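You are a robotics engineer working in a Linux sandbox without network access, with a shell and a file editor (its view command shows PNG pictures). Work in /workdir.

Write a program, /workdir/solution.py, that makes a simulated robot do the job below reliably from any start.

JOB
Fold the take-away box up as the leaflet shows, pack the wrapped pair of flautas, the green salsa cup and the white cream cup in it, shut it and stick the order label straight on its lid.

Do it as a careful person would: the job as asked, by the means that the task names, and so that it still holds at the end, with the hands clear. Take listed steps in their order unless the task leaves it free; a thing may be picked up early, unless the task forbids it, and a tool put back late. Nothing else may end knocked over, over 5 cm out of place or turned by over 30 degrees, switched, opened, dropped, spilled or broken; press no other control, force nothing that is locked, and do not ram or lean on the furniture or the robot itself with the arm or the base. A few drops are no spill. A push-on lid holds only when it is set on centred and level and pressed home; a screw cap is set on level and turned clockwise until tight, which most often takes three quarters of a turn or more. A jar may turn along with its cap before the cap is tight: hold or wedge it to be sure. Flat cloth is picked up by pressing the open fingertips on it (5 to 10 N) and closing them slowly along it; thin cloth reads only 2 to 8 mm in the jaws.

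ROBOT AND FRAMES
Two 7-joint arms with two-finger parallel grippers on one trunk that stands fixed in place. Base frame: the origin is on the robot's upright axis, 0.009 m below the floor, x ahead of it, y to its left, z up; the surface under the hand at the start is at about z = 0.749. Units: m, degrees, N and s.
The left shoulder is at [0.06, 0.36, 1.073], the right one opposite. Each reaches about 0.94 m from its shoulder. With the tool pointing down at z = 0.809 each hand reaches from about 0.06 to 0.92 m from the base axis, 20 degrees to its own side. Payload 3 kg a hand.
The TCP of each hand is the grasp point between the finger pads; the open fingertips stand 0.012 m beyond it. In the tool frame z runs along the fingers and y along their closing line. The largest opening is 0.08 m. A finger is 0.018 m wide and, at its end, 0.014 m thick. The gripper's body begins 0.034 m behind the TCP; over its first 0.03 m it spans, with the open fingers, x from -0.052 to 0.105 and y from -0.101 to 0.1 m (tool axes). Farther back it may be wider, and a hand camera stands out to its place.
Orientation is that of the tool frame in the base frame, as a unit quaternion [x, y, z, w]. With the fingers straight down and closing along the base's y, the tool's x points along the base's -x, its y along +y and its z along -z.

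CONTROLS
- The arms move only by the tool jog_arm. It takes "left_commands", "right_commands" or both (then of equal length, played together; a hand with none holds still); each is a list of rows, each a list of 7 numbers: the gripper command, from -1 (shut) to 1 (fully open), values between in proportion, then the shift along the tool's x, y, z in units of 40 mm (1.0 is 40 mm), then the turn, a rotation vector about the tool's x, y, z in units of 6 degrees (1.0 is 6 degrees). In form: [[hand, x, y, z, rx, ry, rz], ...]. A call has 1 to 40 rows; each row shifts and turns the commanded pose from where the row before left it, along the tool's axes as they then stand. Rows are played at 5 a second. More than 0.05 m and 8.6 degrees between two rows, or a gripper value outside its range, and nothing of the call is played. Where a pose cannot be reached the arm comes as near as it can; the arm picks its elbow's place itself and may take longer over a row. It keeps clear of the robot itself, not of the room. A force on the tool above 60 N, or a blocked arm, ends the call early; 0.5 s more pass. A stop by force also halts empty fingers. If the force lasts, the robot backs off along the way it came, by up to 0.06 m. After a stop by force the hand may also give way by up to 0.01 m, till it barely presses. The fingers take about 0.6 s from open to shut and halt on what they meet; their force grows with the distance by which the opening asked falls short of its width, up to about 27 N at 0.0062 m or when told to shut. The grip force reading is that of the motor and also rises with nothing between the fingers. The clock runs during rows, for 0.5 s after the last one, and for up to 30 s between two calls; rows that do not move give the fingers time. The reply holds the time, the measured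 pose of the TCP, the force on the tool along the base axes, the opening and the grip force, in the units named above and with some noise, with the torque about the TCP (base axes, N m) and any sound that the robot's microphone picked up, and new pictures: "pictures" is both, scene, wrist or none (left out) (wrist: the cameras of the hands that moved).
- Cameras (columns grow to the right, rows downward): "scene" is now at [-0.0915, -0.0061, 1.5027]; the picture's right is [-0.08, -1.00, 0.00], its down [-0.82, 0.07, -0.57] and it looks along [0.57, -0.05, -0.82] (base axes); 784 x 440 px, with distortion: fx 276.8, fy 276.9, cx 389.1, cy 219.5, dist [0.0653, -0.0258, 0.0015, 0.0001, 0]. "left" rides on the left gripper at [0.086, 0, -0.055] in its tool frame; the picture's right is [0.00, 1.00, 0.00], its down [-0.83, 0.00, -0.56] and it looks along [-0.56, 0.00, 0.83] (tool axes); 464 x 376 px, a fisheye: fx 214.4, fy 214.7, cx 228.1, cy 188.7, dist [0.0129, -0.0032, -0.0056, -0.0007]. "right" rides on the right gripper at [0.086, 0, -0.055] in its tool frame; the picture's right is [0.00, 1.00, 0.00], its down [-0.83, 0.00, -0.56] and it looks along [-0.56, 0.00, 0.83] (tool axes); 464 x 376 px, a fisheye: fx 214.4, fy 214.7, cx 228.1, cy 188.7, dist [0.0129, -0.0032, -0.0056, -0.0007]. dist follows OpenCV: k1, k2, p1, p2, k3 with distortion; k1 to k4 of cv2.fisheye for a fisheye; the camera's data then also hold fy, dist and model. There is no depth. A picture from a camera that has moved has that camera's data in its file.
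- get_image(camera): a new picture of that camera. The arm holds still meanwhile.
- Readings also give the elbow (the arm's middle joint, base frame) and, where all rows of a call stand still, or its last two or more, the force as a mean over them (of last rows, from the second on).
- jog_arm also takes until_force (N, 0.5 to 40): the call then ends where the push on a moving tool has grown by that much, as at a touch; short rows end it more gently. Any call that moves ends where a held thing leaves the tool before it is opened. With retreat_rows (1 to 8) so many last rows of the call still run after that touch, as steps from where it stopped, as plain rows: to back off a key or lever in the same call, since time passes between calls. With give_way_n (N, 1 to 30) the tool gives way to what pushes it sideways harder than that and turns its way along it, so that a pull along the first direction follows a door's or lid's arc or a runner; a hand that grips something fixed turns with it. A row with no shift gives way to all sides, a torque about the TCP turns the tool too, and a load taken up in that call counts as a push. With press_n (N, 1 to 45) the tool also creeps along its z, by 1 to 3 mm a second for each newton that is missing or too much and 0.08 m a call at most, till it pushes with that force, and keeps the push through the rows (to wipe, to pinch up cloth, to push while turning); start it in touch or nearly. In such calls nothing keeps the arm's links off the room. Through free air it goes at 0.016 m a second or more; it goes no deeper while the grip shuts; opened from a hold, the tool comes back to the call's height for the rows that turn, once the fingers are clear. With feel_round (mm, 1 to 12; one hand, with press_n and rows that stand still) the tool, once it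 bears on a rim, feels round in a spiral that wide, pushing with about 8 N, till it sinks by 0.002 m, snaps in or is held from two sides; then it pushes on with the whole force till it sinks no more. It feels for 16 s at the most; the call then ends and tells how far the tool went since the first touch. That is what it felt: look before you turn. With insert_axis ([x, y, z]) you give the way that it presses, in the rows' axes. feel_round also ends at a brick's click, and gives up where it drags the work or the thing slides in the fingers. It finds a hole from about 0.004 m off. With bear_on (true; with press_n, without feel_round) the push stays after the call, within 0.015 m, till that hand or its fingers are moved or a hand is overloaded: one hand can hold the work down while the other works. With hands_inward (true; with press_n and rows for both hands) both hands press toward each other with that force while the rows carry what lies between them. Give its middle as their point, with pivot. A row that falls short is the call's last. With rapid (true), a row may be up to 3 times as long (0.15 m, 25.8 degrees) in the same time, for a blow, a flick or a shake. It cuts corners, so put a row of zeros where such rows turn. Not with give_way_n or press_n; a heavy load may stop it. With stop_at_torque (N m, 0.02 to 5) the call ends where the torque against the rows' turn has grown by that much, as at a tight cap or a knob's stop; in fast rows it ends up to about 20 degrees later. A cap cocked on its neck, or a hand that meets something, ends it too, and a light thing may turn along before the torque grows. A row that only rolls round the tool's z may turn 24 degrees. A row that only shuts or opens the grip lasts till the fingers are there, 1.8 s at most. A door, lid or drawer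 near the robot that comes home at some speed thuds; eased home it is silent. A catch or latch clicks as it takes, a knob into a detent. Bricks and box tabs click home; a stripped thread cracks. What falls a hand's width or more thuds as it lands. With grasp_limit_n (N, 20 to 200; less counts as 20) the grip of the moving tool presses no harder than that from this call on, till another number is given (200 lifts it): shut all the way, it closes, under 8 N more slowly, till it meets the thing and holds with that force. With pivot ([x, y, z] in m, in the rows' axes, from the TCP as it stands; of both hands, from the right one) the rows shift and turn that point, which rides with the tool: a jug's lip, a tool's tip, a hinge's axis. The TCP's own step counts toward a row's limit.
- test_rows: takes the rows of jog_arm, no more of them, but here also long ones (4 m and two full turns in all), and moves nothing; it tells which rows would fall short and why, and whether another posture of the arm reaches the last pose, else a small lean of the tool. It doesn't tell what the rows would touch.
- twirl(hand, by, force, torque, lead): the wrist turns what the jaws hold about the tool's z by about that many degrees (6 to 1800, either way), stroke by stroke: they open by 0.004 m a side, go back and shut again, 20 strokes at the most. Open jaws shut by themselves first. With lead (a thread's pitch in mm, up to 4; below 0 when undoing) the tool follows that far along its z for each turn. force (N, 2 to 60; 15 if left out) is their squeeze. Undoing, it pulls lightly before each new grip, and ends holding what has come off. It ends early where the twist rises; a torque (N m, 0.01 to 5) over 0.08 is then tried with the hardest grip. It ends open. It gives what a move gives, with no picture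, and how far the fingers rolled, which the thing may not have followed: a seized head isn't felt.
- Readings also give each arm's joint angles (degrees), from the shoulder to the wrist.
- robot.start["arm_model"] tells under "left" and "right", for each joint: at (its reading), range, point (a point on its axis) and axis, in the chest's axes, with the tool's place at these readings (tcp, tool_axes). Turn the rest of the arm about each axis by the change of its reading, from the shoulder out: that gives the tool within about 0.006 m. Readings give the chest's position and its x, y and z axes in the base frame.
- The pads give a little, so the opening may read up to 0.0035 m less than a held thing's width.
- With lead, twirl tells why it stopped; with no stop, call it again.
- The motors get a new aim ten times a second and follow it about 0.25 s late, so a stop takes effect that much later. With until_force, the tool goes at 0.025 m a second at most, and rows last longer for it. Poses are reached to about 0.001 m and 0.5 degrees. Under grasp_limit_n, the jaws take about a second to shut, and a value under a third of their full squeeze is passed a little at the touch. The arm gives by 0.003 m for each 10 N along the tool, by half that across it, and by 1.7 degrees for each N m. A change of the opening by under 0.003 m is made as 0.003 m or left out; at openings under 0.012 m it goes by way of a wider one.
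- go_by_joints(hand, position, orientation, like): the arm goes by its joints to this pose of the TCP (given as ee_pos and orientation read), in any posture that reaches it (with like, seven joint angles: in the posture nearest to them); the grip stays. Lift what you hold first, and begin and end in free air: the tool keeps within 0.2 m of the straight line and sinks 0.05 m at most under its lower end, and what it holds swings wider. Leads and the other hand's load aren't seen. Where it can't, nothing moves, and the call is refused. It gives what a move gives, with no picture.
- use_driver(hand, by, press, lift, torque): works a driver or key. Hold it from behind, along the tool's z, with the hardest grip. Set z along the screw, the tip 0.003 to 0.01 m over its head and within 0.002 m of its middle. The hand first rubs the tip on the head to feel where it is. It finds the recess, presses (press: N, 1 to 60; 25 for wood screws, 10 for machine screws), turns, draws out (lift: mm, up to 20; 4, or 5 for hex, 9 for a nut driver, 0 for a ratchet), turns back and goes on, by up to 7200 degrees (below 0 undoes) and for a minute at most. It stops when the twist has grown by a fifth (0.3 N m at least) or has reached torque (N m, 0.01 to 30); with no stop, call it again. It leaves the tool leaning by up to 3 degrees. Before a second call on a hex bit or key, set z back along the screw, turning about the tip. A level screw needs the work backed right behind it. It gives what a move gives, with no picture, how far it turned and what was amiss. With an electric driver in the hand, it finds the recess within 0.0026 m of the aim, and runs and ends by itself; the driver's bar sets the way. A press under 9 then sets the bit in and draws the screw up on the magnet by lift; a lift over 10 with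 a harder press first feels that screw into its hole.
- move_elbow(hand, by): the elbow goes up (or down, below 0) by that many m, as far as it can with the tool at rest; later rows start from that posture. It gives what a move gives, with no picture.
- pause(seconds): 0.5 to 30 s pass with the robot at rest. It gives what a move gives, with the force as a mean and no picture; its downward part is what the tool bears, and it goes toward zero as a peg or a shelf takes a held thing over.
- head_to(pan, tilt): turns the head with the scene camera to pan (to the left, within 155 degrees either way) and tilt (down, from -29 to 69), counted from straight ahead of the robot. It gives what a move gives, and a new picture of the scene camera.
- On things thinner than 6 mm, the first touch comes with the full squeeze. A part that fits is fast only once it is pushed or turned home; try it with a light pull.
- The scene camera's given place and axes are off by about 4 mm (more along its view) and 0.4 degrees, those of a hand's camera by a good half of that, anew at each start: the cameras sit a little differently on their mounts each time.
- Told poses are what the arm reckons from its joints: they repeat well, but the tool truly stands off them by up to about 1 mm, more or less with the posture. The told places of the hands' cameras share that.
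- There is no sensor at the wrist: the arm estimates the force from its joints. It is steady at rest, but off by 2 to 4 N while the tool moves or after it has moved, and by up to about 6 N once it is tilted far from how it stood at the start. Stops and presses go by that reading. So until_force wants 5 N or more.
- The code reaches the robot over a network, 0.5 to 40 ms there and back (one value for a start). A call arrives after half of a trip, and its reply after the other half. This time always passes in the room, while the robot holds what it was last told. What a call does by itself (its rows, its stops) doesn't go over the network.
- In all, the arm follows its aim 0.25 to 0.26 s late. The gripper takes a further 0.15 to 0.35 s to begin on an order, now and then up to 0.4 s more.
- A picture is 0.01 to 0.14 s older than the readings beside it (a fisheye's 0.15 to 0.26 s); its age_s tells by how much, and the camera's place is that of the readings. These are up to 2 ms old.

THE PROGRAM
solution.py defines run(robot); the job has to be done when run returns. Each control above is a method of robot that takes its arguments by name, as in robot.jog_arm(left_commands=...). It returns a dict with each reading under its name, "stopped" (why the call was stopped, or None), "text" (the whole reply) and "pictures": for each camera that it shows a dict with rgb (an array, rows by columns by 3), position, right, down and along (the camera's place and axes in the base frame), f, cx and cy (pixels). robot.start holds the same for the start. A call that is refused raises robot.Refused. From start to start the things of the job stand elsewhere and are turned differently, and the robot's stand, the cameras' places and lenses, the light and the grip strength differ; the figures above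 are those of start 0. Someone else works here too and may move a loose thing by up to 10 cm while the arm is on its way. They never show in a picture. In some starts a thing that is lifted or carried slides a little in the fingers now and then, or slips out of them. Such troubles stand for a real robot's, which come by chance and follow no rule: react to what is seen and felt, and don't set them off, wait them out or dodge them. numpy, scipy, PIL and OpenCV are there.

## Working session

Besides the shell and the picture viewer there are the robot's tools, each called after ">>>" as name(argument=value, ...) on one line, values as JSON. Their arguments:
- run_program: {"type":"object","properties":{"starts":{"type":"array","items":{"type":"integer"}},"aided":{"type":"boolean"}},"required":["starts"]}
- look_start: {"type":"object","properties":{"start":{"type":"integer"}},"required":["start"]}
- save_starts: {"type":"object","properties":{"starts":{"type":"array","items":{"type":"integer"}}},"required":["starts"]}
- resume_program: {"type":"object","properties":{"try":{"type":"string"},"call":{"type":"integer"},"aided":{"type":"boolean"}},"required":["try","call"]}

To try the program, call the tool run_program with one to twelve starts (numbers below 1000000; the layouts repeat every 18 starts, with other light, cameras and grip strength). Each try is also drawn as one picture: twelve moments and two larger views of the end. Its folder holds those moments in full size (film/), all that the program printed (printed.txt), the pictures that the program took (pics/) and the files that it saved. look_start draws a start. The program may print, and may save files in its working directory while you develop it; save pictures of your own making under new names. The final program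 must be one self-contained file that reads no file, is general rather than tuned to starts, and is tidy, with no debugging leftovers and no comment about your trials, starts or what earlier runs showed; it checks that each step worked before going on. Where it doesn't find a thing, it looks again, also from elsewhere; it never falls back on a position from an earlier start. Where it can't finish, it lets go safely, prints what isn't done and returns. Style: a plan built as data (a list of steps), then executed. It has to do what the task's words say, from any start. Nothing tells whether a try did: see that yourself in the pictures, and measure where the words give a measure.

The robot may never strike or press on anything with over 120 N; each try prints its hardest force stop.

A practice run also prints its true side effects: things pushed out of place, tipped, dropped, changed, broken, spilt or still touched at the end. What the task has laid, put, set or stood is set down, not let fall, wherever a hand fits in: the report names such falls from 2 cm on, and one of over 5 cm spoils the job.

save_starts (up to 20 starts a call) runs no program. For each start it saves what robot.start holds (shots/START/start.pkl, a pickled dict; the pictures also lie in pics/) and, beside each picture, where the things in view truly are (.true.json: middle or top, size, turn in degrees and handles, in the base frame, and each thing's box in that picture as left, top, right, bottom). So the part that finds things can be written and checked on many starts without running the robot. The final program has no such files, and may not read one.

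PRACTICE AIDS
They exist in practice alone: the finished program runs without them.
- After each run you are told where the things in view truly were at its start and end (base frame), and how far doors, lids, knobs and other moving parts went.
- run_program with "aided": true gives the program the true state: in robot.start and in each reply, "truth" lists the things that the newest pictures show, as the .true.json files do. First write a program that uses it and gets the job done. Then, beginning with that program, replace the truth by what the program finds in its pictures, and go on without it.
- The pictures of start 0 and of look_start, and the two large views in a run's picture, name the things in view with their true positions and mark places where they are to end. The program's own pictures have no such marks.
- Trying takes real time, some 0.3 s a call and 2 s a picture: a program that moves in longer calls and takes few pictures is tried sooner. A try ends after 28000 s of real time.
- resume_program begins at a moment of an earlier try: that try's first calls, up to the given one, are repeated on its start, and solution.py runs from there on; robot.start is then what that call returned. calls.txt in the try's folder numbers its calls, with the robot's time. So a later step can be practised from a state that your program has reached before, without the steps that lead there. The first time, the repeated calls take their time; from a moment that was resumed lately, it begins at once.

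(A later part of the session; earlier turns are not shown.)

```bash
cd /workdir && sed -n 15,132p src/g_job.py && sed -n 375,472p src/g_job.py && python - <<'E'
from PIL import Image, ImageDraw
names=['421_left','422_right','425_left','426_right','441_left','459_left','460_right','466_left','467_right']
W,H=464,376
im=Image.new('RGB',(W*3,H*3))
for i,n in enumerate(names):
    p=Image.open(f'runs/133_start74/pics/{n}.png').convert('RGB')
    ImageDraw.Draw(p).text((5,5),n,fill=(255,255,0))
    im.paste(p,((i%3)*W,(i//3)*H))
im.save('tmp/s74_a.png')
E
```

```text
class Job:
    """The steps of the job. Each raises Trouble where it did not work."""

    def __init__(self, robot):
        self.robot = robot
        self.arms = Arms(robot)
        self.eyes = Eyes(robot, self.arms)
        self.gauge_views, self.edge, self.work_x = [], None, None
        self.holder = None  # the side whose hand holds the box
        self.load = None  # the food in the left hand
        self.cup_width = None
        self.slips = 0  # how many times the food at hand slid out of the fingers
        self.label_slip = 0, 0  # how far the held label lies ahead and is turned

    def move(self, paths, frame=None, **options):
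        return self.arms.move({side: [aim.on(side) for aim in aims] for side, aims in paths.items()},
                              frame or self.eyes.box, **options)

    def hand(self, side, frame=None):
        return lambda *aims, **options: self.move({side: aims}, frame, **options)

    def stand_by(self, side, *aims):
        """Takes a free hand through open air to where it waits or looks."""
        self.hand(side)(*aims)
        self.arms.untwist(side)

    def here(self, side):
        """The hand's aim in the box frame, written for the right hand."""
        aim, box = self.arms.aim[side], self.eyes.box
        return Aim(box.from_base(aim.at((0, 0, 0))), rz(-box.yaw) @ aim.attitude, aim.opening).on(side)

    def see_box(self, sides, *loose):
        """Measures the box with the cameras of these free hands; where that fails, again from higher up."""
        cameras = [NAME[side] for side in sides]
        try:
            return self.eyes.find_box(self.eyes.look(*cameras), *loose)
        except Trouble:
            aims = {side: self.arms.aim[side] for side in sides}
            self.arms.move({side: [aim.but((0, 0, 80))] for side, aim in aims.items()}, speed=120)
            views = self.eyes.look(*cameras, 'scene')
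            return self.eyes.find_box(views, *loose)

    def box_moved(self, sides, *loose):
        """Checks that the box still stands where it was, and follows it if not."""
        known = self.eyes.box
        if self.see_box(sides, *loose) > 6:
            return True
        self.eyes.box = known
        return False

    def search(self, side, places, height, find, what):
        """Looks down on one place after the other, till find gives something for the views and the place."""
        for place in places:
            self.arms.move({side: [looking_at(side, place, self.eyes.box.origin[2] + height)]})
            self.arms.untwist(side)
            found = find(self.eyes.look(NAME[side]), place)
            if found is not None:
                return found
        raise Trouble(f'the {what} is not to be seen')

    def holds(self, side, least, most, what):
        """Checks a grip by its width, and limits its force till the hand opens again."""
        need(least < self.arms.width(side) < most, f'the {NAME[side]} hand does not hold {what}')
        if self.arms.squeeze(side) > HOLDING_FORCE + 3:
            self.hand(side)(self.here(side), grasp_limit_n=HOLDING_FORCE)

    def pinch(self, side, aim, what):
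        """Grips a single card. The jaws first set it straight, since a plain shut halts on slanted card."""
        for openings in ((3.2,), (12, 4.2), (12, 3.2)):
            for opening in openings:
                self.hand(side)(aim.but(opening=opening), wait=4)
            self.hand(side)(aim.but(opening=0), wait=1)
            if self.arms.width(side) < 3.6:
                break
        self.holds(side, 1.5, 5, what)

    def roomy_place(self, x, left_reach, right_reach, y=-20.0):
        """The box's frame at that x, as near y as the board and the label feeder allow."""
        board, feeder = rim(self.eyes.board), rim(self.eyes.label.to_base(FEEDER))
        most = np.min(board[:, 1] - np.interp(board[:, 0] - x, *left_reach))
        least = np.max(feeder[:, 1] + np.interp(feeder[:, 0] - x, *right_reach))
        spare = np.clip((most - least) / 2, 0, 15)
        return Frame(x, min(max(y, least + spare), most - spare), self.eyes.box.origin[2], 0)

    def carry(self, side, left_reach, right_reach):
        """Takes the held box to where the next work has room. It is lifted a little, or its contents would wander."""
        hand, grip = self.hand(side), self.here(side)
        hand(grip.but((0, 0, 2.5)))
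        self.eyes.box = self.roomy_place(self.work_x, left_reach, right_reach)
        hand(grip.but((0, 0, 2.5)), speed=60)
        hand(grip)
        self.holds(side, 7, 12, 'the side wall')

    def back_off(self):
        """The hands that don't hold the box draw back along their fingers and rise."""
        clear = (self.eyes.box.origin[2] if self.eyes.box else 0) + 150
        for side in NAME:
            aim = self.arms.aim[side]
            if side != self.holder and aim.place[2] < clear:
                out = aim.but(back=50)
                self.arms.move({side: [out, out.but((0, 0, max(clear - out.place[2], 0)))]}, speed=80)

    def give_up(self):
        """Sets down what is carried, opens the hands and takes them clear."""
        if self.load:
            self.back_off()
            hand, grip = self.hand(LEFT, self.load.spot), self.load.grip
            self.hand(LEFT)(self.here(LEFT).but((0, 0, 40)), speed=100)
            hand(upright(0, 0, 180, grip), upright(0, 0, 40, grip), speed=100)
            hand(upright(0, 0, 2, grip), speed=15, until_force=6)
        self.holder = self.load = None
        self.arms.move({side: [aim.but(opening=min(self.arms.width(side) + 20, 80))] for side, aim in self.arms.aim.items()},
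                       wait=4)
        self.back_off()

    # ---- the flat blank

    # ---- the lid

    def clamp(self, side):
        hand, grip = self.hand(side), round_side_wall(28)
        self.see_box(NAME, 'lid')
        hand(grip.but((0, -70, 100)), grip.but((0, 0, 60)))
        need(not self.box_moved(NAME), 'the box has been moved')
        hand(grip, speed=60)
        hand(grip.but(opening=0), wait=3)
        self.holds(side, 7, 12, 'the side wall')
        self.holder = side

    def unclamp(self, side):
        hand, free = self.hand(side), self.here(side).but(opening=26)
        self.holder = None
        hand(free, wait=3)
        need(self.arms.width(side) > 20, f'the {NAME[side]} hand does not open')
        hand(free.but((-3, 0, 60)), speed=120)
        self.stand_by(side, ASIDE)

    def fold_wing(self, side):
        hand = self.hand(side)
        hand(at_wing(40, -190, 140), at_wing(88, -160), speed=200)
        hand(at_wing(86, -127), speed=80)
        hand(*[at_wing(*spot) for spot in ((55, -123), (40, -109), (27, -90), (18, -75), (23, -61), (26, -57))],
             speed=50, wait=14)
        hand(at_wing(15, -80), at_wing(15, -150, 115), speed=100)
        self.stand_by(side, ASIDE)
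        self.eyes.creases[f'{NAME[side]} wing'] = 82
        self.see_box([side], 'lid', f'{NAME[side]} wing')
        need(self.eyes.creases[f'{NAME[side]} wing'] > 65, 'the wing does not stay in')

    def fold_tuck(self):
        """Bends the tuck flap while it swings the lid back, out of the way of the packing hand."""
        hand, lid = self.hand(LEFT), self.eyes.creases['lid'] - 1
        hand(round_tuck(lid, 0, 50).but((0, -160, 50)), round_tuck(lid, 0, 50).but(back=50))
        hand(round_tuck(lid, 0, 50), speed=80)
        self.pinch(LEFT, round_tuck(lid, 0), 'the tuck flap')
        hand(*[round_tuck(*pose) for pose in ((-15, 15), (-30, 35), (-45, 55), (-60, 75), (-75, 95), (-90, 112), (-102, 125))],
             speed=70, wait=14)
        hand(round_tuck(-88, 108), round_tuck(-74, 90), round_tuck(-60, 72), speed=80)
        hand(round_tuck(-60, 72, 30), wait=3)
        hand(round_tuck(-60, 72, 30).but(back=50), speed=100)
        self.stand_by(LEFT, BESIDE_LID)
        self.eyes.creases.update(lid=-59, tuck=70)
        self.see_box([LEFT], 'lid', 'tuck')
        need(self.eyes.creases['lid'] < -45 and self.eyes.creases['tuck'] > 45, 'the lid does not stay back')

    def raise_lid(self):
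        hand, start = self.hand(LEFT), self.eyes.creases['lid'] - 10
        hand(upright(60, -200, 230, 60, 20), behind_lid(start).but((12, 0, 120)))
        hand(behind_lid(start).but((12, 0, 0)), speed=100)
        hand(*map(behind_lid, np.linspace(start, 0, 6)), speed=80, wait=10)
        hand(behind_lid(-15), behind_lid(-30), behind_lid(-45), behind_lid(-45).but((0, 0, 80)), speed=120)
        self.stand_by(LEFT, BESIDE_LID)
        self.eyes.creases['lid'] = -24
        self.see_box([LEFT], 'lid', 'tuck')
        need(self.eyes.creases['lid'] > -40, 'the lid does not stay up')

    def shut_lid(self):
        """The hand, astride the lid's front crease, keeps the tuck flap bent till it is inside the front wall."""
        hand, lid, tuck = self.hand(LEFT), self.eyes.creases['lid'], self.eyes.creases['tuck']
        above = on_tuck(lid, tuck, 51, 62, 13.5).but((14, 0, 16))
        hand(above.but((0, 0, 30)))
        hand(above, on_tuck(lid + 3, 90, 51, 62, 13.5), on_tuck(lid + 8, 112, 51, 62, 13.5), speed=60)
        hand(on_tuck(-8, 114, 39, 55), astride_lid_crease(-3, 112, 24, 39), speed=40, ease=True, wait=2)
        hand(astride_lid_crease(-3, 112, 34), speed=40, ease=True)
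        self.unclamp(RIGHT)
        hand(*[astride_lid_crease(lid, 106, short) for lid, short in ((12, 48), (22, 57), (34, 64))], speed=35, ease=True)
        for more in (0, 8, 16):
            way = [astride_lid_crease(lid, tuck + more, 66, along) for lid, tuck, along in TUCKING]
            hand(*way[:3], speed=35, ease=True)
            jammed = hand(*way[3:], speed=25, ease=True, until_force=20)
            if not jammed:
                break
        need(not jammed, 'the tuck flap does not go in')
        hand(astride_lid_crease(74, 109, 66, 26), on_lid(76, 66, -3, 80), speed=25, ease=True)
        jammed = hand(*[on_lid(lid, 65, lean, 80) for lid, lean in ((81, 4), (85, 14), (91, 24))],
                      speed=25, wait=2, until_force=30)
        hand(on_lid(91, 65, 24, 80).but((0, 0, 40)), speed=40)
        need(not jammed, 'the lid does not go down')
        self.eyes.creases.update({'lid': 90, 'tuck': 90, 'back': 90, 'left wing': 90, 'right wing': 90})

    def check_lid(self):
        """Presses the lid home again if it stands open."""
        hand = self.hand(LEFT)
        for _ in range(3):
            self.stand_by(LEFT, OVER_LID)
            self.see_box(NAME, 'lid')
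            if self.eyes.creases['lid'] > 87:
                return
            hand(upright(-30, -70, 130, 0, 90))
            hand(upright(-30, -70, 63, 0, 90), speed=25, wait=3, until_force=25)
            hand(upright(-30, -70, 130, 0, 90), speed=40)
        need(self.eyes.creases['lid'] > 80, 'the lid does not stay shut')

    # ---- the food
```

View /workdir/tmp/s74_a.png

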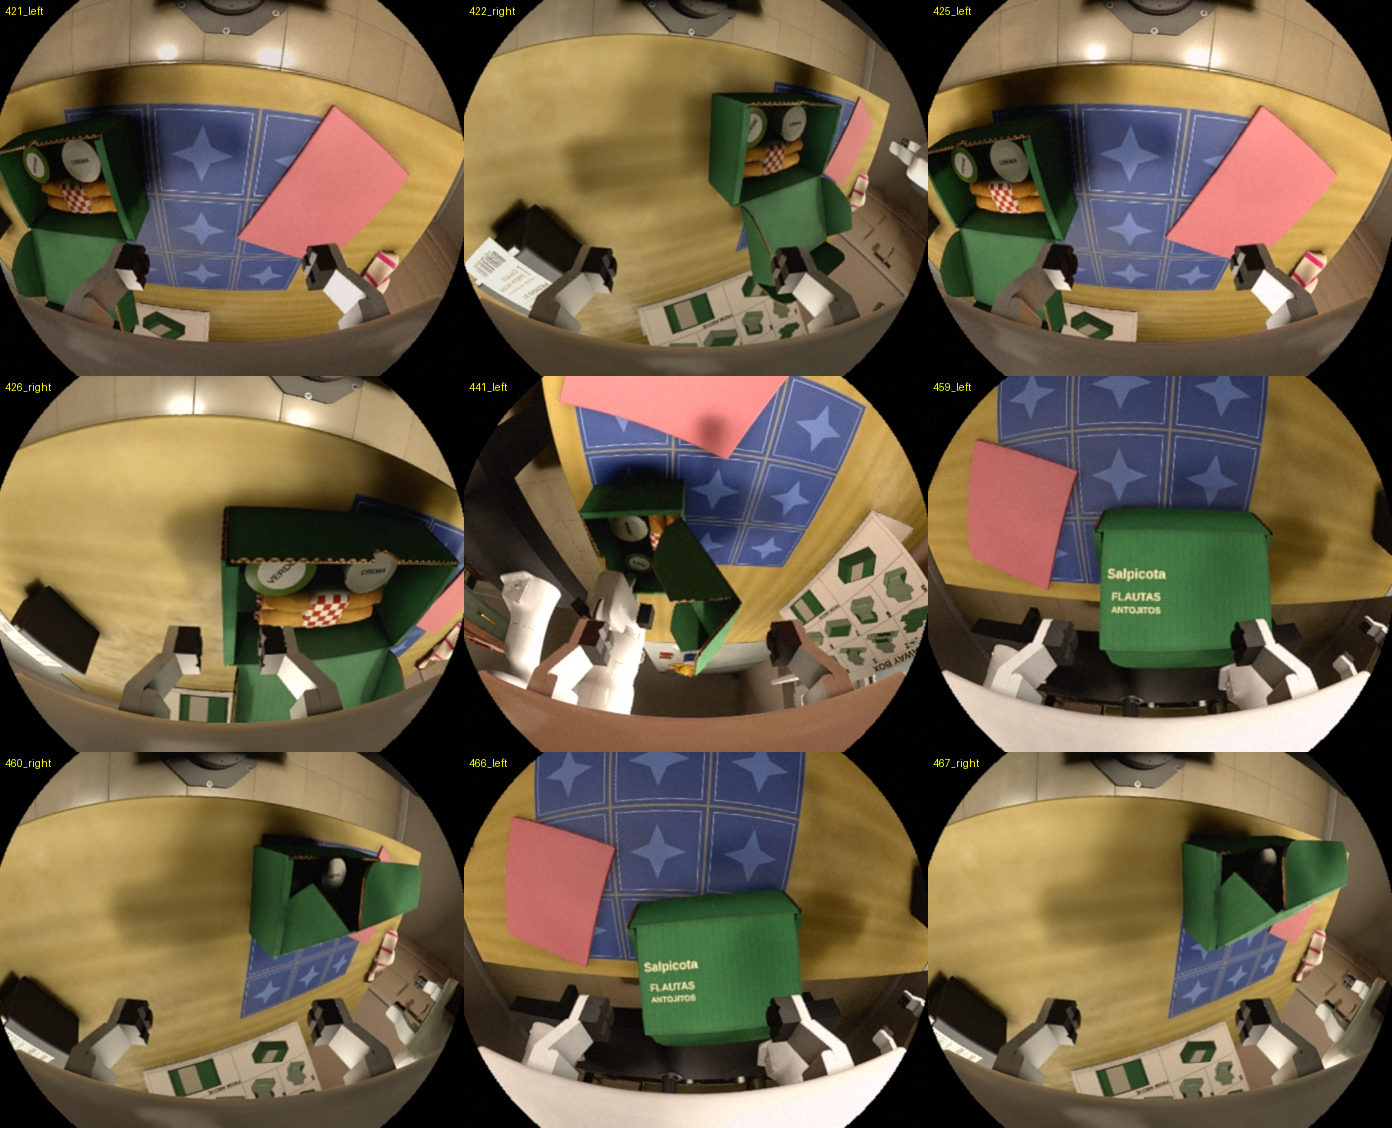

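```bash
cd /workdir && cat dev/build.py dev/tail2.py && grep -n -A14 -E "^def (on_tuck|astride_lid_crease|on_lid|behind_lid|round_tuck)|^TUCKING" src/f_aims.py | cut -c1-200 | head -120
```

```text
"""usage: build.py [last=N] [from=RUN:STEP] [verbose=a-b,c] [trust=box,food,label]"""
import sys,glob,base64,pickle
o=dict(a.split('=') for a in sys.argv[1:]); first=0; st=''
if 'from' in o:
    r,first=o['from'].split(':'); first=int(first); d=sorted(glob.glob('/workdir/runs/'+r+'*'))[0]; b=open(d+'/state%02d.pkl'%first,'rb').read(); st=base64.b64encode(b).decode(); print('resume',d.split('/')[-1],'call',pickle.loads(b)[0])
vb=[i for p in o.get('verbose','').split(',') if p for i in range(int(p.split('-')[0]),int(p.split('-')[-1])+1)]
src=''.join(open(f).read() for f in sorted(glob.glob('/workdir/src/*.py')))+open('/workdir/dev/tail2.py').read()
src+='\nFIRST, LAST, VERBOSE, TRUST, STATE = %r\n'%((first,int(o.get('last',99)),vb,o.get('trust','box,food,label').split(','),st),)
open('/workdir/solution.py','w').write(src+(open(o['exp']).read() if 'exp' in o else ''))


# ---- dev only
import pickle, base64, copy, traceback
np.set_printoptions(precision=1, suppress=True, linewidth=200)
LOG = open('log.txt', 'w')
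CUR = [0, '']
def log(*a): print(*a, file=LOG, flush=True)
def short(n): return ''.join(w[0] for w in n.split()[2:]).upper()
TRUE_NAME = {FLAUTAS: 'wrapped pair of flautas', SALSA: 'green salsa cup', CREAM: 'white cream cup'}
CREASE = {'front': 'FW', 'back': 'BW', 'lid': 'L', 'tuck': 'TF', **{f'{s} {p}': s[0].upper() + c for s in ('left', 'right') for p, c in
          (('front ear', 'FE'), ('back ear', 'BE'), ('wing', 'LW'), ('outer', 'OW'), ('top', 'WT'), ('inner', 'IW'))}}
class Spy:
    def __init__(s, r): s.r = r; s.n = 0; s.T = {}; s.all = {t['name']: t for t in r.start.get('truth', [])}; s.start = r.start; s.Refused = r.Refused; s.fake = type(r).__name__ == 'Fake'
    def __getattr__(s, k):
        def f(**kw):
            s.n += 1; o = getattr(s.r, k)(**kw)
            if k == 'go_by_joints': log('   by joints', kw['hand'], fmt(o[kw['hand'] + '_joint angles']), o['stopped'])
            if k == 'get_image': s.T.update({t['name']: t for t in o.get('truth', [])}); s.all.update(s.T)
            return o
        return f
def fmt(a): return '[' + ' '.join('%.0f' % x for x in a) + ']'
def true_box(T, near):
    b = T.get('take-away box'); ang = {short(t['name']): t['now'] for t in T.values() if 'now' in t}
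    F = None
    if b and b['tilt'] < 5: F = Frame(*1000 * np.array(b['centre'][:2]), near.origin[2], near.yaw + wrap(b['yaw'] + 90 - near.yaw, 180))
    for n, off in (('front wall', (-61.5, 0)), ('back wall', (61.5, 0)), ('right outer wall', (0, -98.3)), ('left outer wall', (0, 98.3))):
        t = T.get('take-away box ' + n)
        if t and not F and not b:
            yaw = near.yaw + wrap(np.degrees(np.arctan2(t['axis'][1], t['axis'][0])) - near.yaw, 90)
            F = Frame(*(1000 * np.array(t['pivot'][:2]) - rz(yaw)[:2, :2] @ off), near.origin[2], yaw)
    l = T.get('take-away box lid')
    if F and l and 'BW' not in ang:
        d = F.from_base(1000 * np.array(l['pivot'])); ang['BW'] = np.degrees(np.arctan2(d[2] - 1.3, d[0] - 61.5))
    for n in ('left', 'right'):
        e = T.get('take-away box %s back ear' % n)
        if F and e and 'BW' not in ang:
            d = F.from_base(1000 * np.array(e['centre'])); ang['BW'] = np.degrees(np.arctan2(d[2] - 1.3, d[0] - 61.5) - np.arctan2(27.5 * sin(e['now']), 30.7))
    return F, ang
def state_line(T, F):
    if F is None: return ''
    G, ang = true_box(T, F); b = T.get('take-away box'); o = []
    if b: o.append('box%s y%.0f t%s' % (fmt(F.from_base(1000 * np.array(b['centre']))), wrap(b['yaw'] + 90 - F.yaw, 180), b['tilt']))
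    elif G: o.append('box~%s y%.0f' % (fmt(F.from_base(G.origin)[:2]), G.yaw - F.yaw))
    o += sorted('%s=%.0f' % kv for kv in ang.items() if abs(kv[1]) > 1.5 and (abs(kv[1] - 90) > 1.5 or kv[0] in ('BW', 'L')))
    for h in 'LR':
        if h + 'WT' in ang and h + 'IW' in ang and 'lock' in CUR[1] and (h == 'L') == ('left' in CUR[1]):
            a = np.cumsum([ang.get(h + 'OW', 90), ang[h + 'WT'], ang[h + 'IW']]); o.append('tab[%.1f %.1f]' % (98.3 + cos(a) @ (63, 6.7, 62.5), 1.3 + sin(a) @ (63, 6.7, 62.5)))
    for k, n in (*TRUE_NAME.items(), ('label', 'order label')):
        t = T.get(n)
        if t and (np.abs(F.from_base(1000 * np.array(t['centre']))[1]) < 120 or t['tilt'] > 3): o.append('%s%s y%.0f t%s' % (k[:5], fmt(F.from_base(1000 * np.array(t['centre']))), wrap(t['yaw'] + 90 - F.yaw, 180), t['tilt']))
    return ' '.join(o)
def run(robot):
    spy = Spy(robot); job = Job(spy); A, E = job.arms, job.eyes; cur = CUR; looks = []
    if spy.fake: A.squeeze = lambda s: 2; globals()["need"] = lambda *a: None; E.find_held_flautas = lambda *a: 0
    move0, look0, box0, food0, label0, fitl0, gauge0 = A.move, E.look, E.find_box, E.find_food, E.find_label, E.fit_label, E.gauge
    def move(paths, frame=BASE, **kw):
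        try: return move0(paths, frame, **kw)
        finally:
            known = ('stops so far', 't:', 'left_', 'right_', 'chest', 'head', 'left joints', 'right joints')
            ex = ' | '.join(l[:200] for l in A.reading['text'].split('\n') if l and not l.startswith(known))
            ex = re.sub(r'the force on the tool changed by as much.*', 'TOUCH', ex); o = []
            for h, p in paths.items():
                a = frame.aim(p[-1]); m = A.measured(h); d = frame.from_base(m.at(a.point)) - p[-1].place; f = A.force(h) @ rz(frame.yaw)
                o.append('%s%s%s w%.1f%s%s' % (NAME[h][0].upper(), fmt(p[-1].place), ' d' + fmt(d) if np.abs(d).max() > 1.6 else '', A.width(h), ' g%.0f' % A.reading[NAME[h] + '_grasp_force'] if A.reading[NAME[h] + '_grasp_force'] > 2 and A.width(h) > 4 else '', ' F' + fmt(f) if np.abs(f).max() > 5 else ''))
                print(h, list(m.place), Rotation.from_matrix(m.axes).as_quat().tolist(), list(A.reading[NAME[h] + '_joint angles']), file=open('joints.txt', 'a'))
            st = ''
            if cur[0] in VERBOSE and not spy.fake:
                spy.T = {}; spy.get_image(camera=NAME[h]); st = ':: ' + state_line(spy.T, E.box)
            log(' t%.0f' % A.reading['t'], ' '.join(o), ex, st)
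    def look(*c):
        spy.T = {}
        if spy.fake: return []
        V = look0(*c); log('   look', len(looks), *c, state_line(spy.T, E.box))
        looks.append(1); hands = {n: vars(A.measured(h, A.width(h))) for h, n in NAME.items()}
        pickle.dump(dict(step=cur[:], pics={v.camera: v.lens for v in V}, hands=hands, T=spy.T, mounts=E.mounts, box=E.box and vars(E.box), creases=E.creases), open('look%03d.pkl' % (len(looks) - 1), 'wb'))
        return V
    def find_box(V, *loose, **kw):
        if spy.fake: E.creases.update({n: E.creases.get(n, 0) for n in loose}); return 0
        old = E.box; oldc = dict(E.creases); G, ang = true_box(spy.T, old)
        try: r = box0(V, *loose, **kw)
        except Trouble as e:
            log('   SIGHT FAILED', e); r = 0
            if 'box' not in TRUST: raise
        log('   box', fmt([*E.box.origin[:2], E.box.yaw]), 'moved %.0f' % r, 'err %s' % np.r_[G.from_base(E.box.origin)[:2], E.box.yaw - G.yaw] if G else '', ' '.join('%s %.0f/%.0f' % (CREASE[n], E.creases.get(n, 0), ang.get(CREASE[n], np.nan)) for n in loose))
        if 'box' in TRUST:
            E.creases.update({n: ang.get(CREASE[n], oldc.get(n, 0)) for n in loose})
            if not G: E.box = old; r = 0
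            elif G.gap(E.box) > 2: E.box = G; r = G.gap(old)
        return r
    def thing(n, z, dy=0):
        t = spy.all.get(n); return t and Frame(*1000 * np.array(t['centre'][:2]), z, t['yaw'] + dy)
    def find_food(V, name, middle, reach, *p):
        G = thing(TRUE_NAME[name], middle[2])
        if G and name != FLAUTAS: G.yaw = 0
        if spy.fake and reach == 15: return None
        if spy.fake: return G if np.linalg.norm(G.origin - middle) < 200 else Frame(*middle, 90)
        F = food0(V, name, middle, reach, *p)
        log('   ' + name, F and fmt([*F.origin[:2], F.yaw]), 'err %s' % np.r_[(F.origin - G.origin)[:2], wrap(F.yaw - G.yaw, 180)] if F and G else '')
        return G if 'food' in TRUST and G and reach != 15 else F
    def label_by(f, z):
        def g(V, *a):
            G = thing('order label', z(*a), 90)
            if spy.fake: return G if cur[1][:3] not in ('pre', 'lay') else a[0]
            F = f(V, *a); log('   label', F and fmt([*F.origin[:2], F.yaw]), 'err %s' % np.r_[(F.origin - G.origin)[:2], wrap(F.yaw - G.yaw, 180)] if F and G else '')
            return G if 'label' in TRUST and G else F
        return g
    def gauge(V, k):
        if not V: return
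        gauge0(V, k); b = spy.all.get('take-away box')
        log('   gauge', np.r_[E.box.origin, E.box.yaw], 'err %s' % np.r_[E.box.origin - 1000 * np.array([*b['centre'][:2], b['foot_top_z'][0]]), wrap(E.box.yaw - b['yaw'] - 90, 180)] if b else '', E.mounts['left'], E.mounts['right'])
    board0 = E.find_board
    def find_board(V, middle, reach=160):
        t = spy.all.get('pink prep board'); G = t and thing('pink prep board', middle[2]).to_base(rectangle(*np.outer(t['size'][:2], (-500, 500)).ravel()))
        if spy.fake: return G
        F = board0(V, middle, reach); log('   board', F is not None and fmt(F.mean(0)), 'err %s' % np.linalg.norm(F[:, None] - G, axis=2).min(1) if t and F is not None else '')
        return G if t and 'food' in TRUST else F
    E.find_board = find_board
    held0 = E.find_held_label
    def find_held_label(V, g):
        if spy.fake: return g
        F = held0(V, g); log('   held', F and np.r_[g.from_base(F.origin)[:2], F.yaw - g.yaw]); return F
    E.find_held_label = find_held_label
    cup0 = E.measure_cup
    def measure_cup(V, F):
        if spy.fake: return 55
        D = cup0(V, F); t = spy.all.get('green salsa cup'); log('   cup D %.1f' % D, t and 1000 * t['size'][0], len(V)); return D
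    E.measure_cup = measure_cup
    A.move, E.look, E.find_box, E.find_food, E.gauge = move, look, find_box, find_food, gauge
    E.find_label, E.fit_label = label_by(label0, lambda m, *r: m[2]), label_by(fitl0, lambda f, *a: f.origin[2])
    enc = lambda o: ('F', vars(o)) if isinstance(o, Frame) else ('A', vars(o)) if isinstance(o, Aim) else {k: enc(v) for k, v in o.items()} if isinstance(o, dict) else [enc(v) for v in o] if isinstance(o, tuple) else o
    def dec(o):
        if isinstance(o, tuple) and isinstance(o[0], str): x = object.__new__({'F': Frame, 'A': Aim}[o[0]]); vars(x).update(o[1]); return x
        return {k: dec(v) for k, v in o.items()} if isinstance(o, dict) else tuple(map(dec, o)) if isinstance(o, list) else o
    parts = lambda: [{k: enc(v) for k, v in vars(o).items() if not callable(v) and k not in ('robot', 'arms', 'eyes', 'reading', 'gauge_views')} for o in (job, A, E)]
    if STATE:
        spy.n, S = pickle.loads(base64.b64decode(STATE))
        for o, s in zip((job, A, E), S): vars(o).update(dec(s))
    for i, P in list(enumerate(PLAN))[FIRST:LAST + 1]:
        cur[:] = i, P.what; log('== %d %s @%d' % (i, P.what, spy.n)); pickle.dump((spy.n, parts()), open('state%02d.pkl' % i, 'wb'))
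        def action(*a):
            try: P.action(*a)
            except Exception as e:
                log('TROUBLE', e if isinstance(e, Trouble) else traceback.format_exc()); look('left', 'right'); raise
        try: ok = perform(job, P._replace(action=action))
        except Exception: ok = False
        if not ok: log('GAVE UP'); perform(job, step('let go', Job.give_up, tries=2)); return
        if i == 0: log('   edge', job.edge.origin, job.edge.yaw)
    log('END', state_line(spy.all, E.box))
87:def round_tuck(lid, tuck, opening=0):
88-    return Aim(lid_point(lid, 0, tuck, 38, 0), ry(-lid - tuck) @ rx(12) @ rz(90), opening)
89-
90-
91:def behind_lid(lid):
92-    return Aim(lid_point(lid) + (0, -20, -14), ry(5), 60, (9, 0, 0))
93-
94-
95:def on_lid(lid, short, lean, opening):
96-    """The far finger on the outside of the lid."""
97-    return Aim(lid_point(lid, short) + (0, -10, 0), ry(lean) @ rz(90), opening, (0, -opening / 2, 0))
98-
99-
100:def on_tuck(lid, tuck, along, opening, heel=0.0):
101-    """The near finger on the outside of the tuck flap."""
102-    return Aim(lid_point(lid, 0, tuck, along) + (0, -10, 0), ry(10) @ rz(90), opening, (0, opening / 2 + heel, 0))
103-
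104-
105:def astride_lid_crease(lid, tuck, short, along=45):
106-    """One finger on the lid and one on the tuck flap, so that they set both angles."""
107-    span = lid_point(lid, 0, tuck, along) - lid_point(lid, short)
108-    return on_lid(lid, short, np.degrees(np.arctan2(span[2], -span[0])), np.linalg.norm(span))
109-
110-
111-def upright(u, v, z, opening, yaw=0):
112-    return Aim((u, v, z), rz(yaw), opening)
113-
114-
115-def looking_at(side, place, z):
116-    """In the base frame: the open hand over a place, or beyond it where that is too near the shoulder."""
117-    x, y = place[:2] - SHOULDER[side]
118-    return upright(*SHOULDER[side] + (max(x + 10, np.sqrt(max(350 ** 2 - y ** 2, 0))), y), z, 80)
119-
--
131:TUCKING = ((42, 106, 45), (48, 113, 45), (54, 118, 45), (60, 118, 45), (65, 117, 41), (70, 113, 33))
132-BESIDE_LID = Aim((70, -150, 215), rx(20) @ rz(90), 80)
133-OVER_LID = upright(70, -40, 200, 80, 180)
134-CLEAR_OF_SIDE = {RIGHT: (astride_side(-175, 130, 45), at_side_wall(0, -215, 130, 38, 80)),
135-                 LEFT: (astride_side(-250, 125, 25),)}
136-# For the side being folded: the other hand's grip, and the edge and angle by which it tilts the box.
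137-HOLDS = {RIGHT: (round_front_wall(0, 90, v=-80, out=27).but((0, 0, 1)), 230, 12),
138-         LEFT: (round_side_wall(0, -32, 27, 0), 99.6, 15)}
```

```bash
cd /workdir && python dev/build.py trust= verbose=31 last=32
```

```text
(no output)
```

>>> run_program(starts=[74], aided=true)

```text
start 74: the program ran to its end; ended at 604 s after 425 calls; force stops 0; side effects: none; picture: runs/134_start74/film.png
truly, at the start (base frame, m): take-away box middle [0.484, -0.249, 0.751], turned -120.0 degrees; wrapped pair of flautas middle [0.453, 0.158, 0.77], turned 64.0 degrees; take-away box inside top [0.487, -0.251, 0.753], turned -120.0 degrees; green salsa cup middle [0.526, 0.074, 0.769], turned 64.0 degrees; white cream cup middle [0.563, 0.151, 0.769], turned 64.0 degrees; order label middle [0.526, -0.589, 0.825], turned -68.0 degrees; take-away box right outer wall middle [0.418, -0.361, 0.751], turned to 0.0 degrees (shut 90.0, open 0.0); take-away box right wall top middle [0.4, -0.391, 0.751], turned to 0.0 degrees (shut 90.0, open 0.0); take-away box right back ear middle [0.501, -0.401, 0.751], turned to 0.0 degrees (shut 90.0, open 0.0); take-away box right front ear middle [0.343, -0.308, 0.751], turned to -0.0 degrees (shut 90.0, open 0.0); pink prep board middle [0.506, 0.132, 0.754], turned 64.0 degrees; take-away box back wall middle [0.564, -0.296, 0.751], turned to -0.0 degrees (shut 90.0, open 0.0); take-away box front wall middle [0.404, -0.202, 0.751], turned to 0.0 degrees (shut 90.0, open 0.0); take-away box right inner wall middle [0.383, -0.42, 0.751], turned to 0.0 degrees (shut 90.0, open 0.0); take-away box left front ear middle [0.467, -0.097, 0.751], turned to -0.0 degrees (shut 90.0, open 0.0); take-away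 box right lid wing middle [0.588, -0.438, 0.751], turned to 0.0 degrees (shut 90.0, open 0.0)
truly, at the end (base frame, m): order label middle [0.526, -0.589, 0.825], turned -68.0 degrees; take-away box right wall top middle [0.446, -0.222, 0.815], turned to 88.2 degrees (shut 90.0, open 0.0); take-away box lid middle [0.448, -0.127, 0.812], turned to 91.1 degrees (shut 90.0, open 0.0); take-away box left wall top middle [0.45, -0.032, 0.815], turned to 87.5 degrees (shut 90.0, open 0.0); take-away box back wall middle [0.509, -0.128, 0.783], turned to 91.1 degrees (shut 90.0, open 0.0); take-away box right outer wall middle [0.446, -0.225, 0.783], turned to 89.6 degrees (shut 90.0, open 0.0); take-away box right lid wing middle [0.447, -0.214, 0.789], turned to 89.1 degrees (shut 90.0, open 0.0); take-away box right inner wall middle [0.446, -0.218, 0.784], turned to 91.1 degrees (shut 90.0, open 0.0); take-away box left inner wall middle [0.449, -0.035, 0.784], turned to 91.8 degrees (shut 90.0, open 0.0); take-away box left outer wall middle [0.45, -0.028, 0.783], turned to 89.6 degrees (shut 90.0, open 0.0); take-away box tuck flap middle [0.389, -0.126, 0.782], turned to 88.5 degrees (shut 90.0, open 0.0); take-away box front wall middle [0.386, -0.126, 0.783], turned to 89.3 degrees (shut 90.0, open 0.0); pink prep board middle [0.506, 0.132, 0.754], turned 64.0 degrees; label feeder middle [0.55, -0.579, 0.787], turned -68.0 degrees; box leaflet middle [0.913, -0.268, 0.883], turned -96.0 degrees
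truly, parts that move: take-away box right outer wall turns from 90 (shut) to 0 (open) degrees: 0 at the start, 0 to 90.6 on the way, 89.6 at the end; take-away box right wall top turns from 90 (shut) to 0 (open) degrees: 0 at the start, 0 to 99.5 on the way, 88.2 at the end; take-away box right back ear turns from 90 (shut) to 0 (open) degrees: 0 at the start, 0 to 131.9 on the way, 89.6 at the end; take-away box right front ear turns from 90 (shut) to 0 (open) degrees: -0 at the start, -0 to 138.7 on the way, 89.5 at the end; take-away box back wall turns from 90 (shut) to 0 (open) degrees: -0 at the start, -0 to 135.1 on the way, 91.1 at the end; take-away box front wall turns from 90 (shut) to 0 (open) degrees: 0 at the start, -14.3 to 89.9 on the way, 89.3 at the end; take-away box right inner wall turns from 90 (shut) to 0 (open) degrees: 0 at the start, 0 to 110.9 on the way, 91.1 at the end; take-away box left front ear turns from 90 (shut) to 0 (open) degrees: -0 at the start, -0 to 141.1 on the way, 89.5 at the end
```

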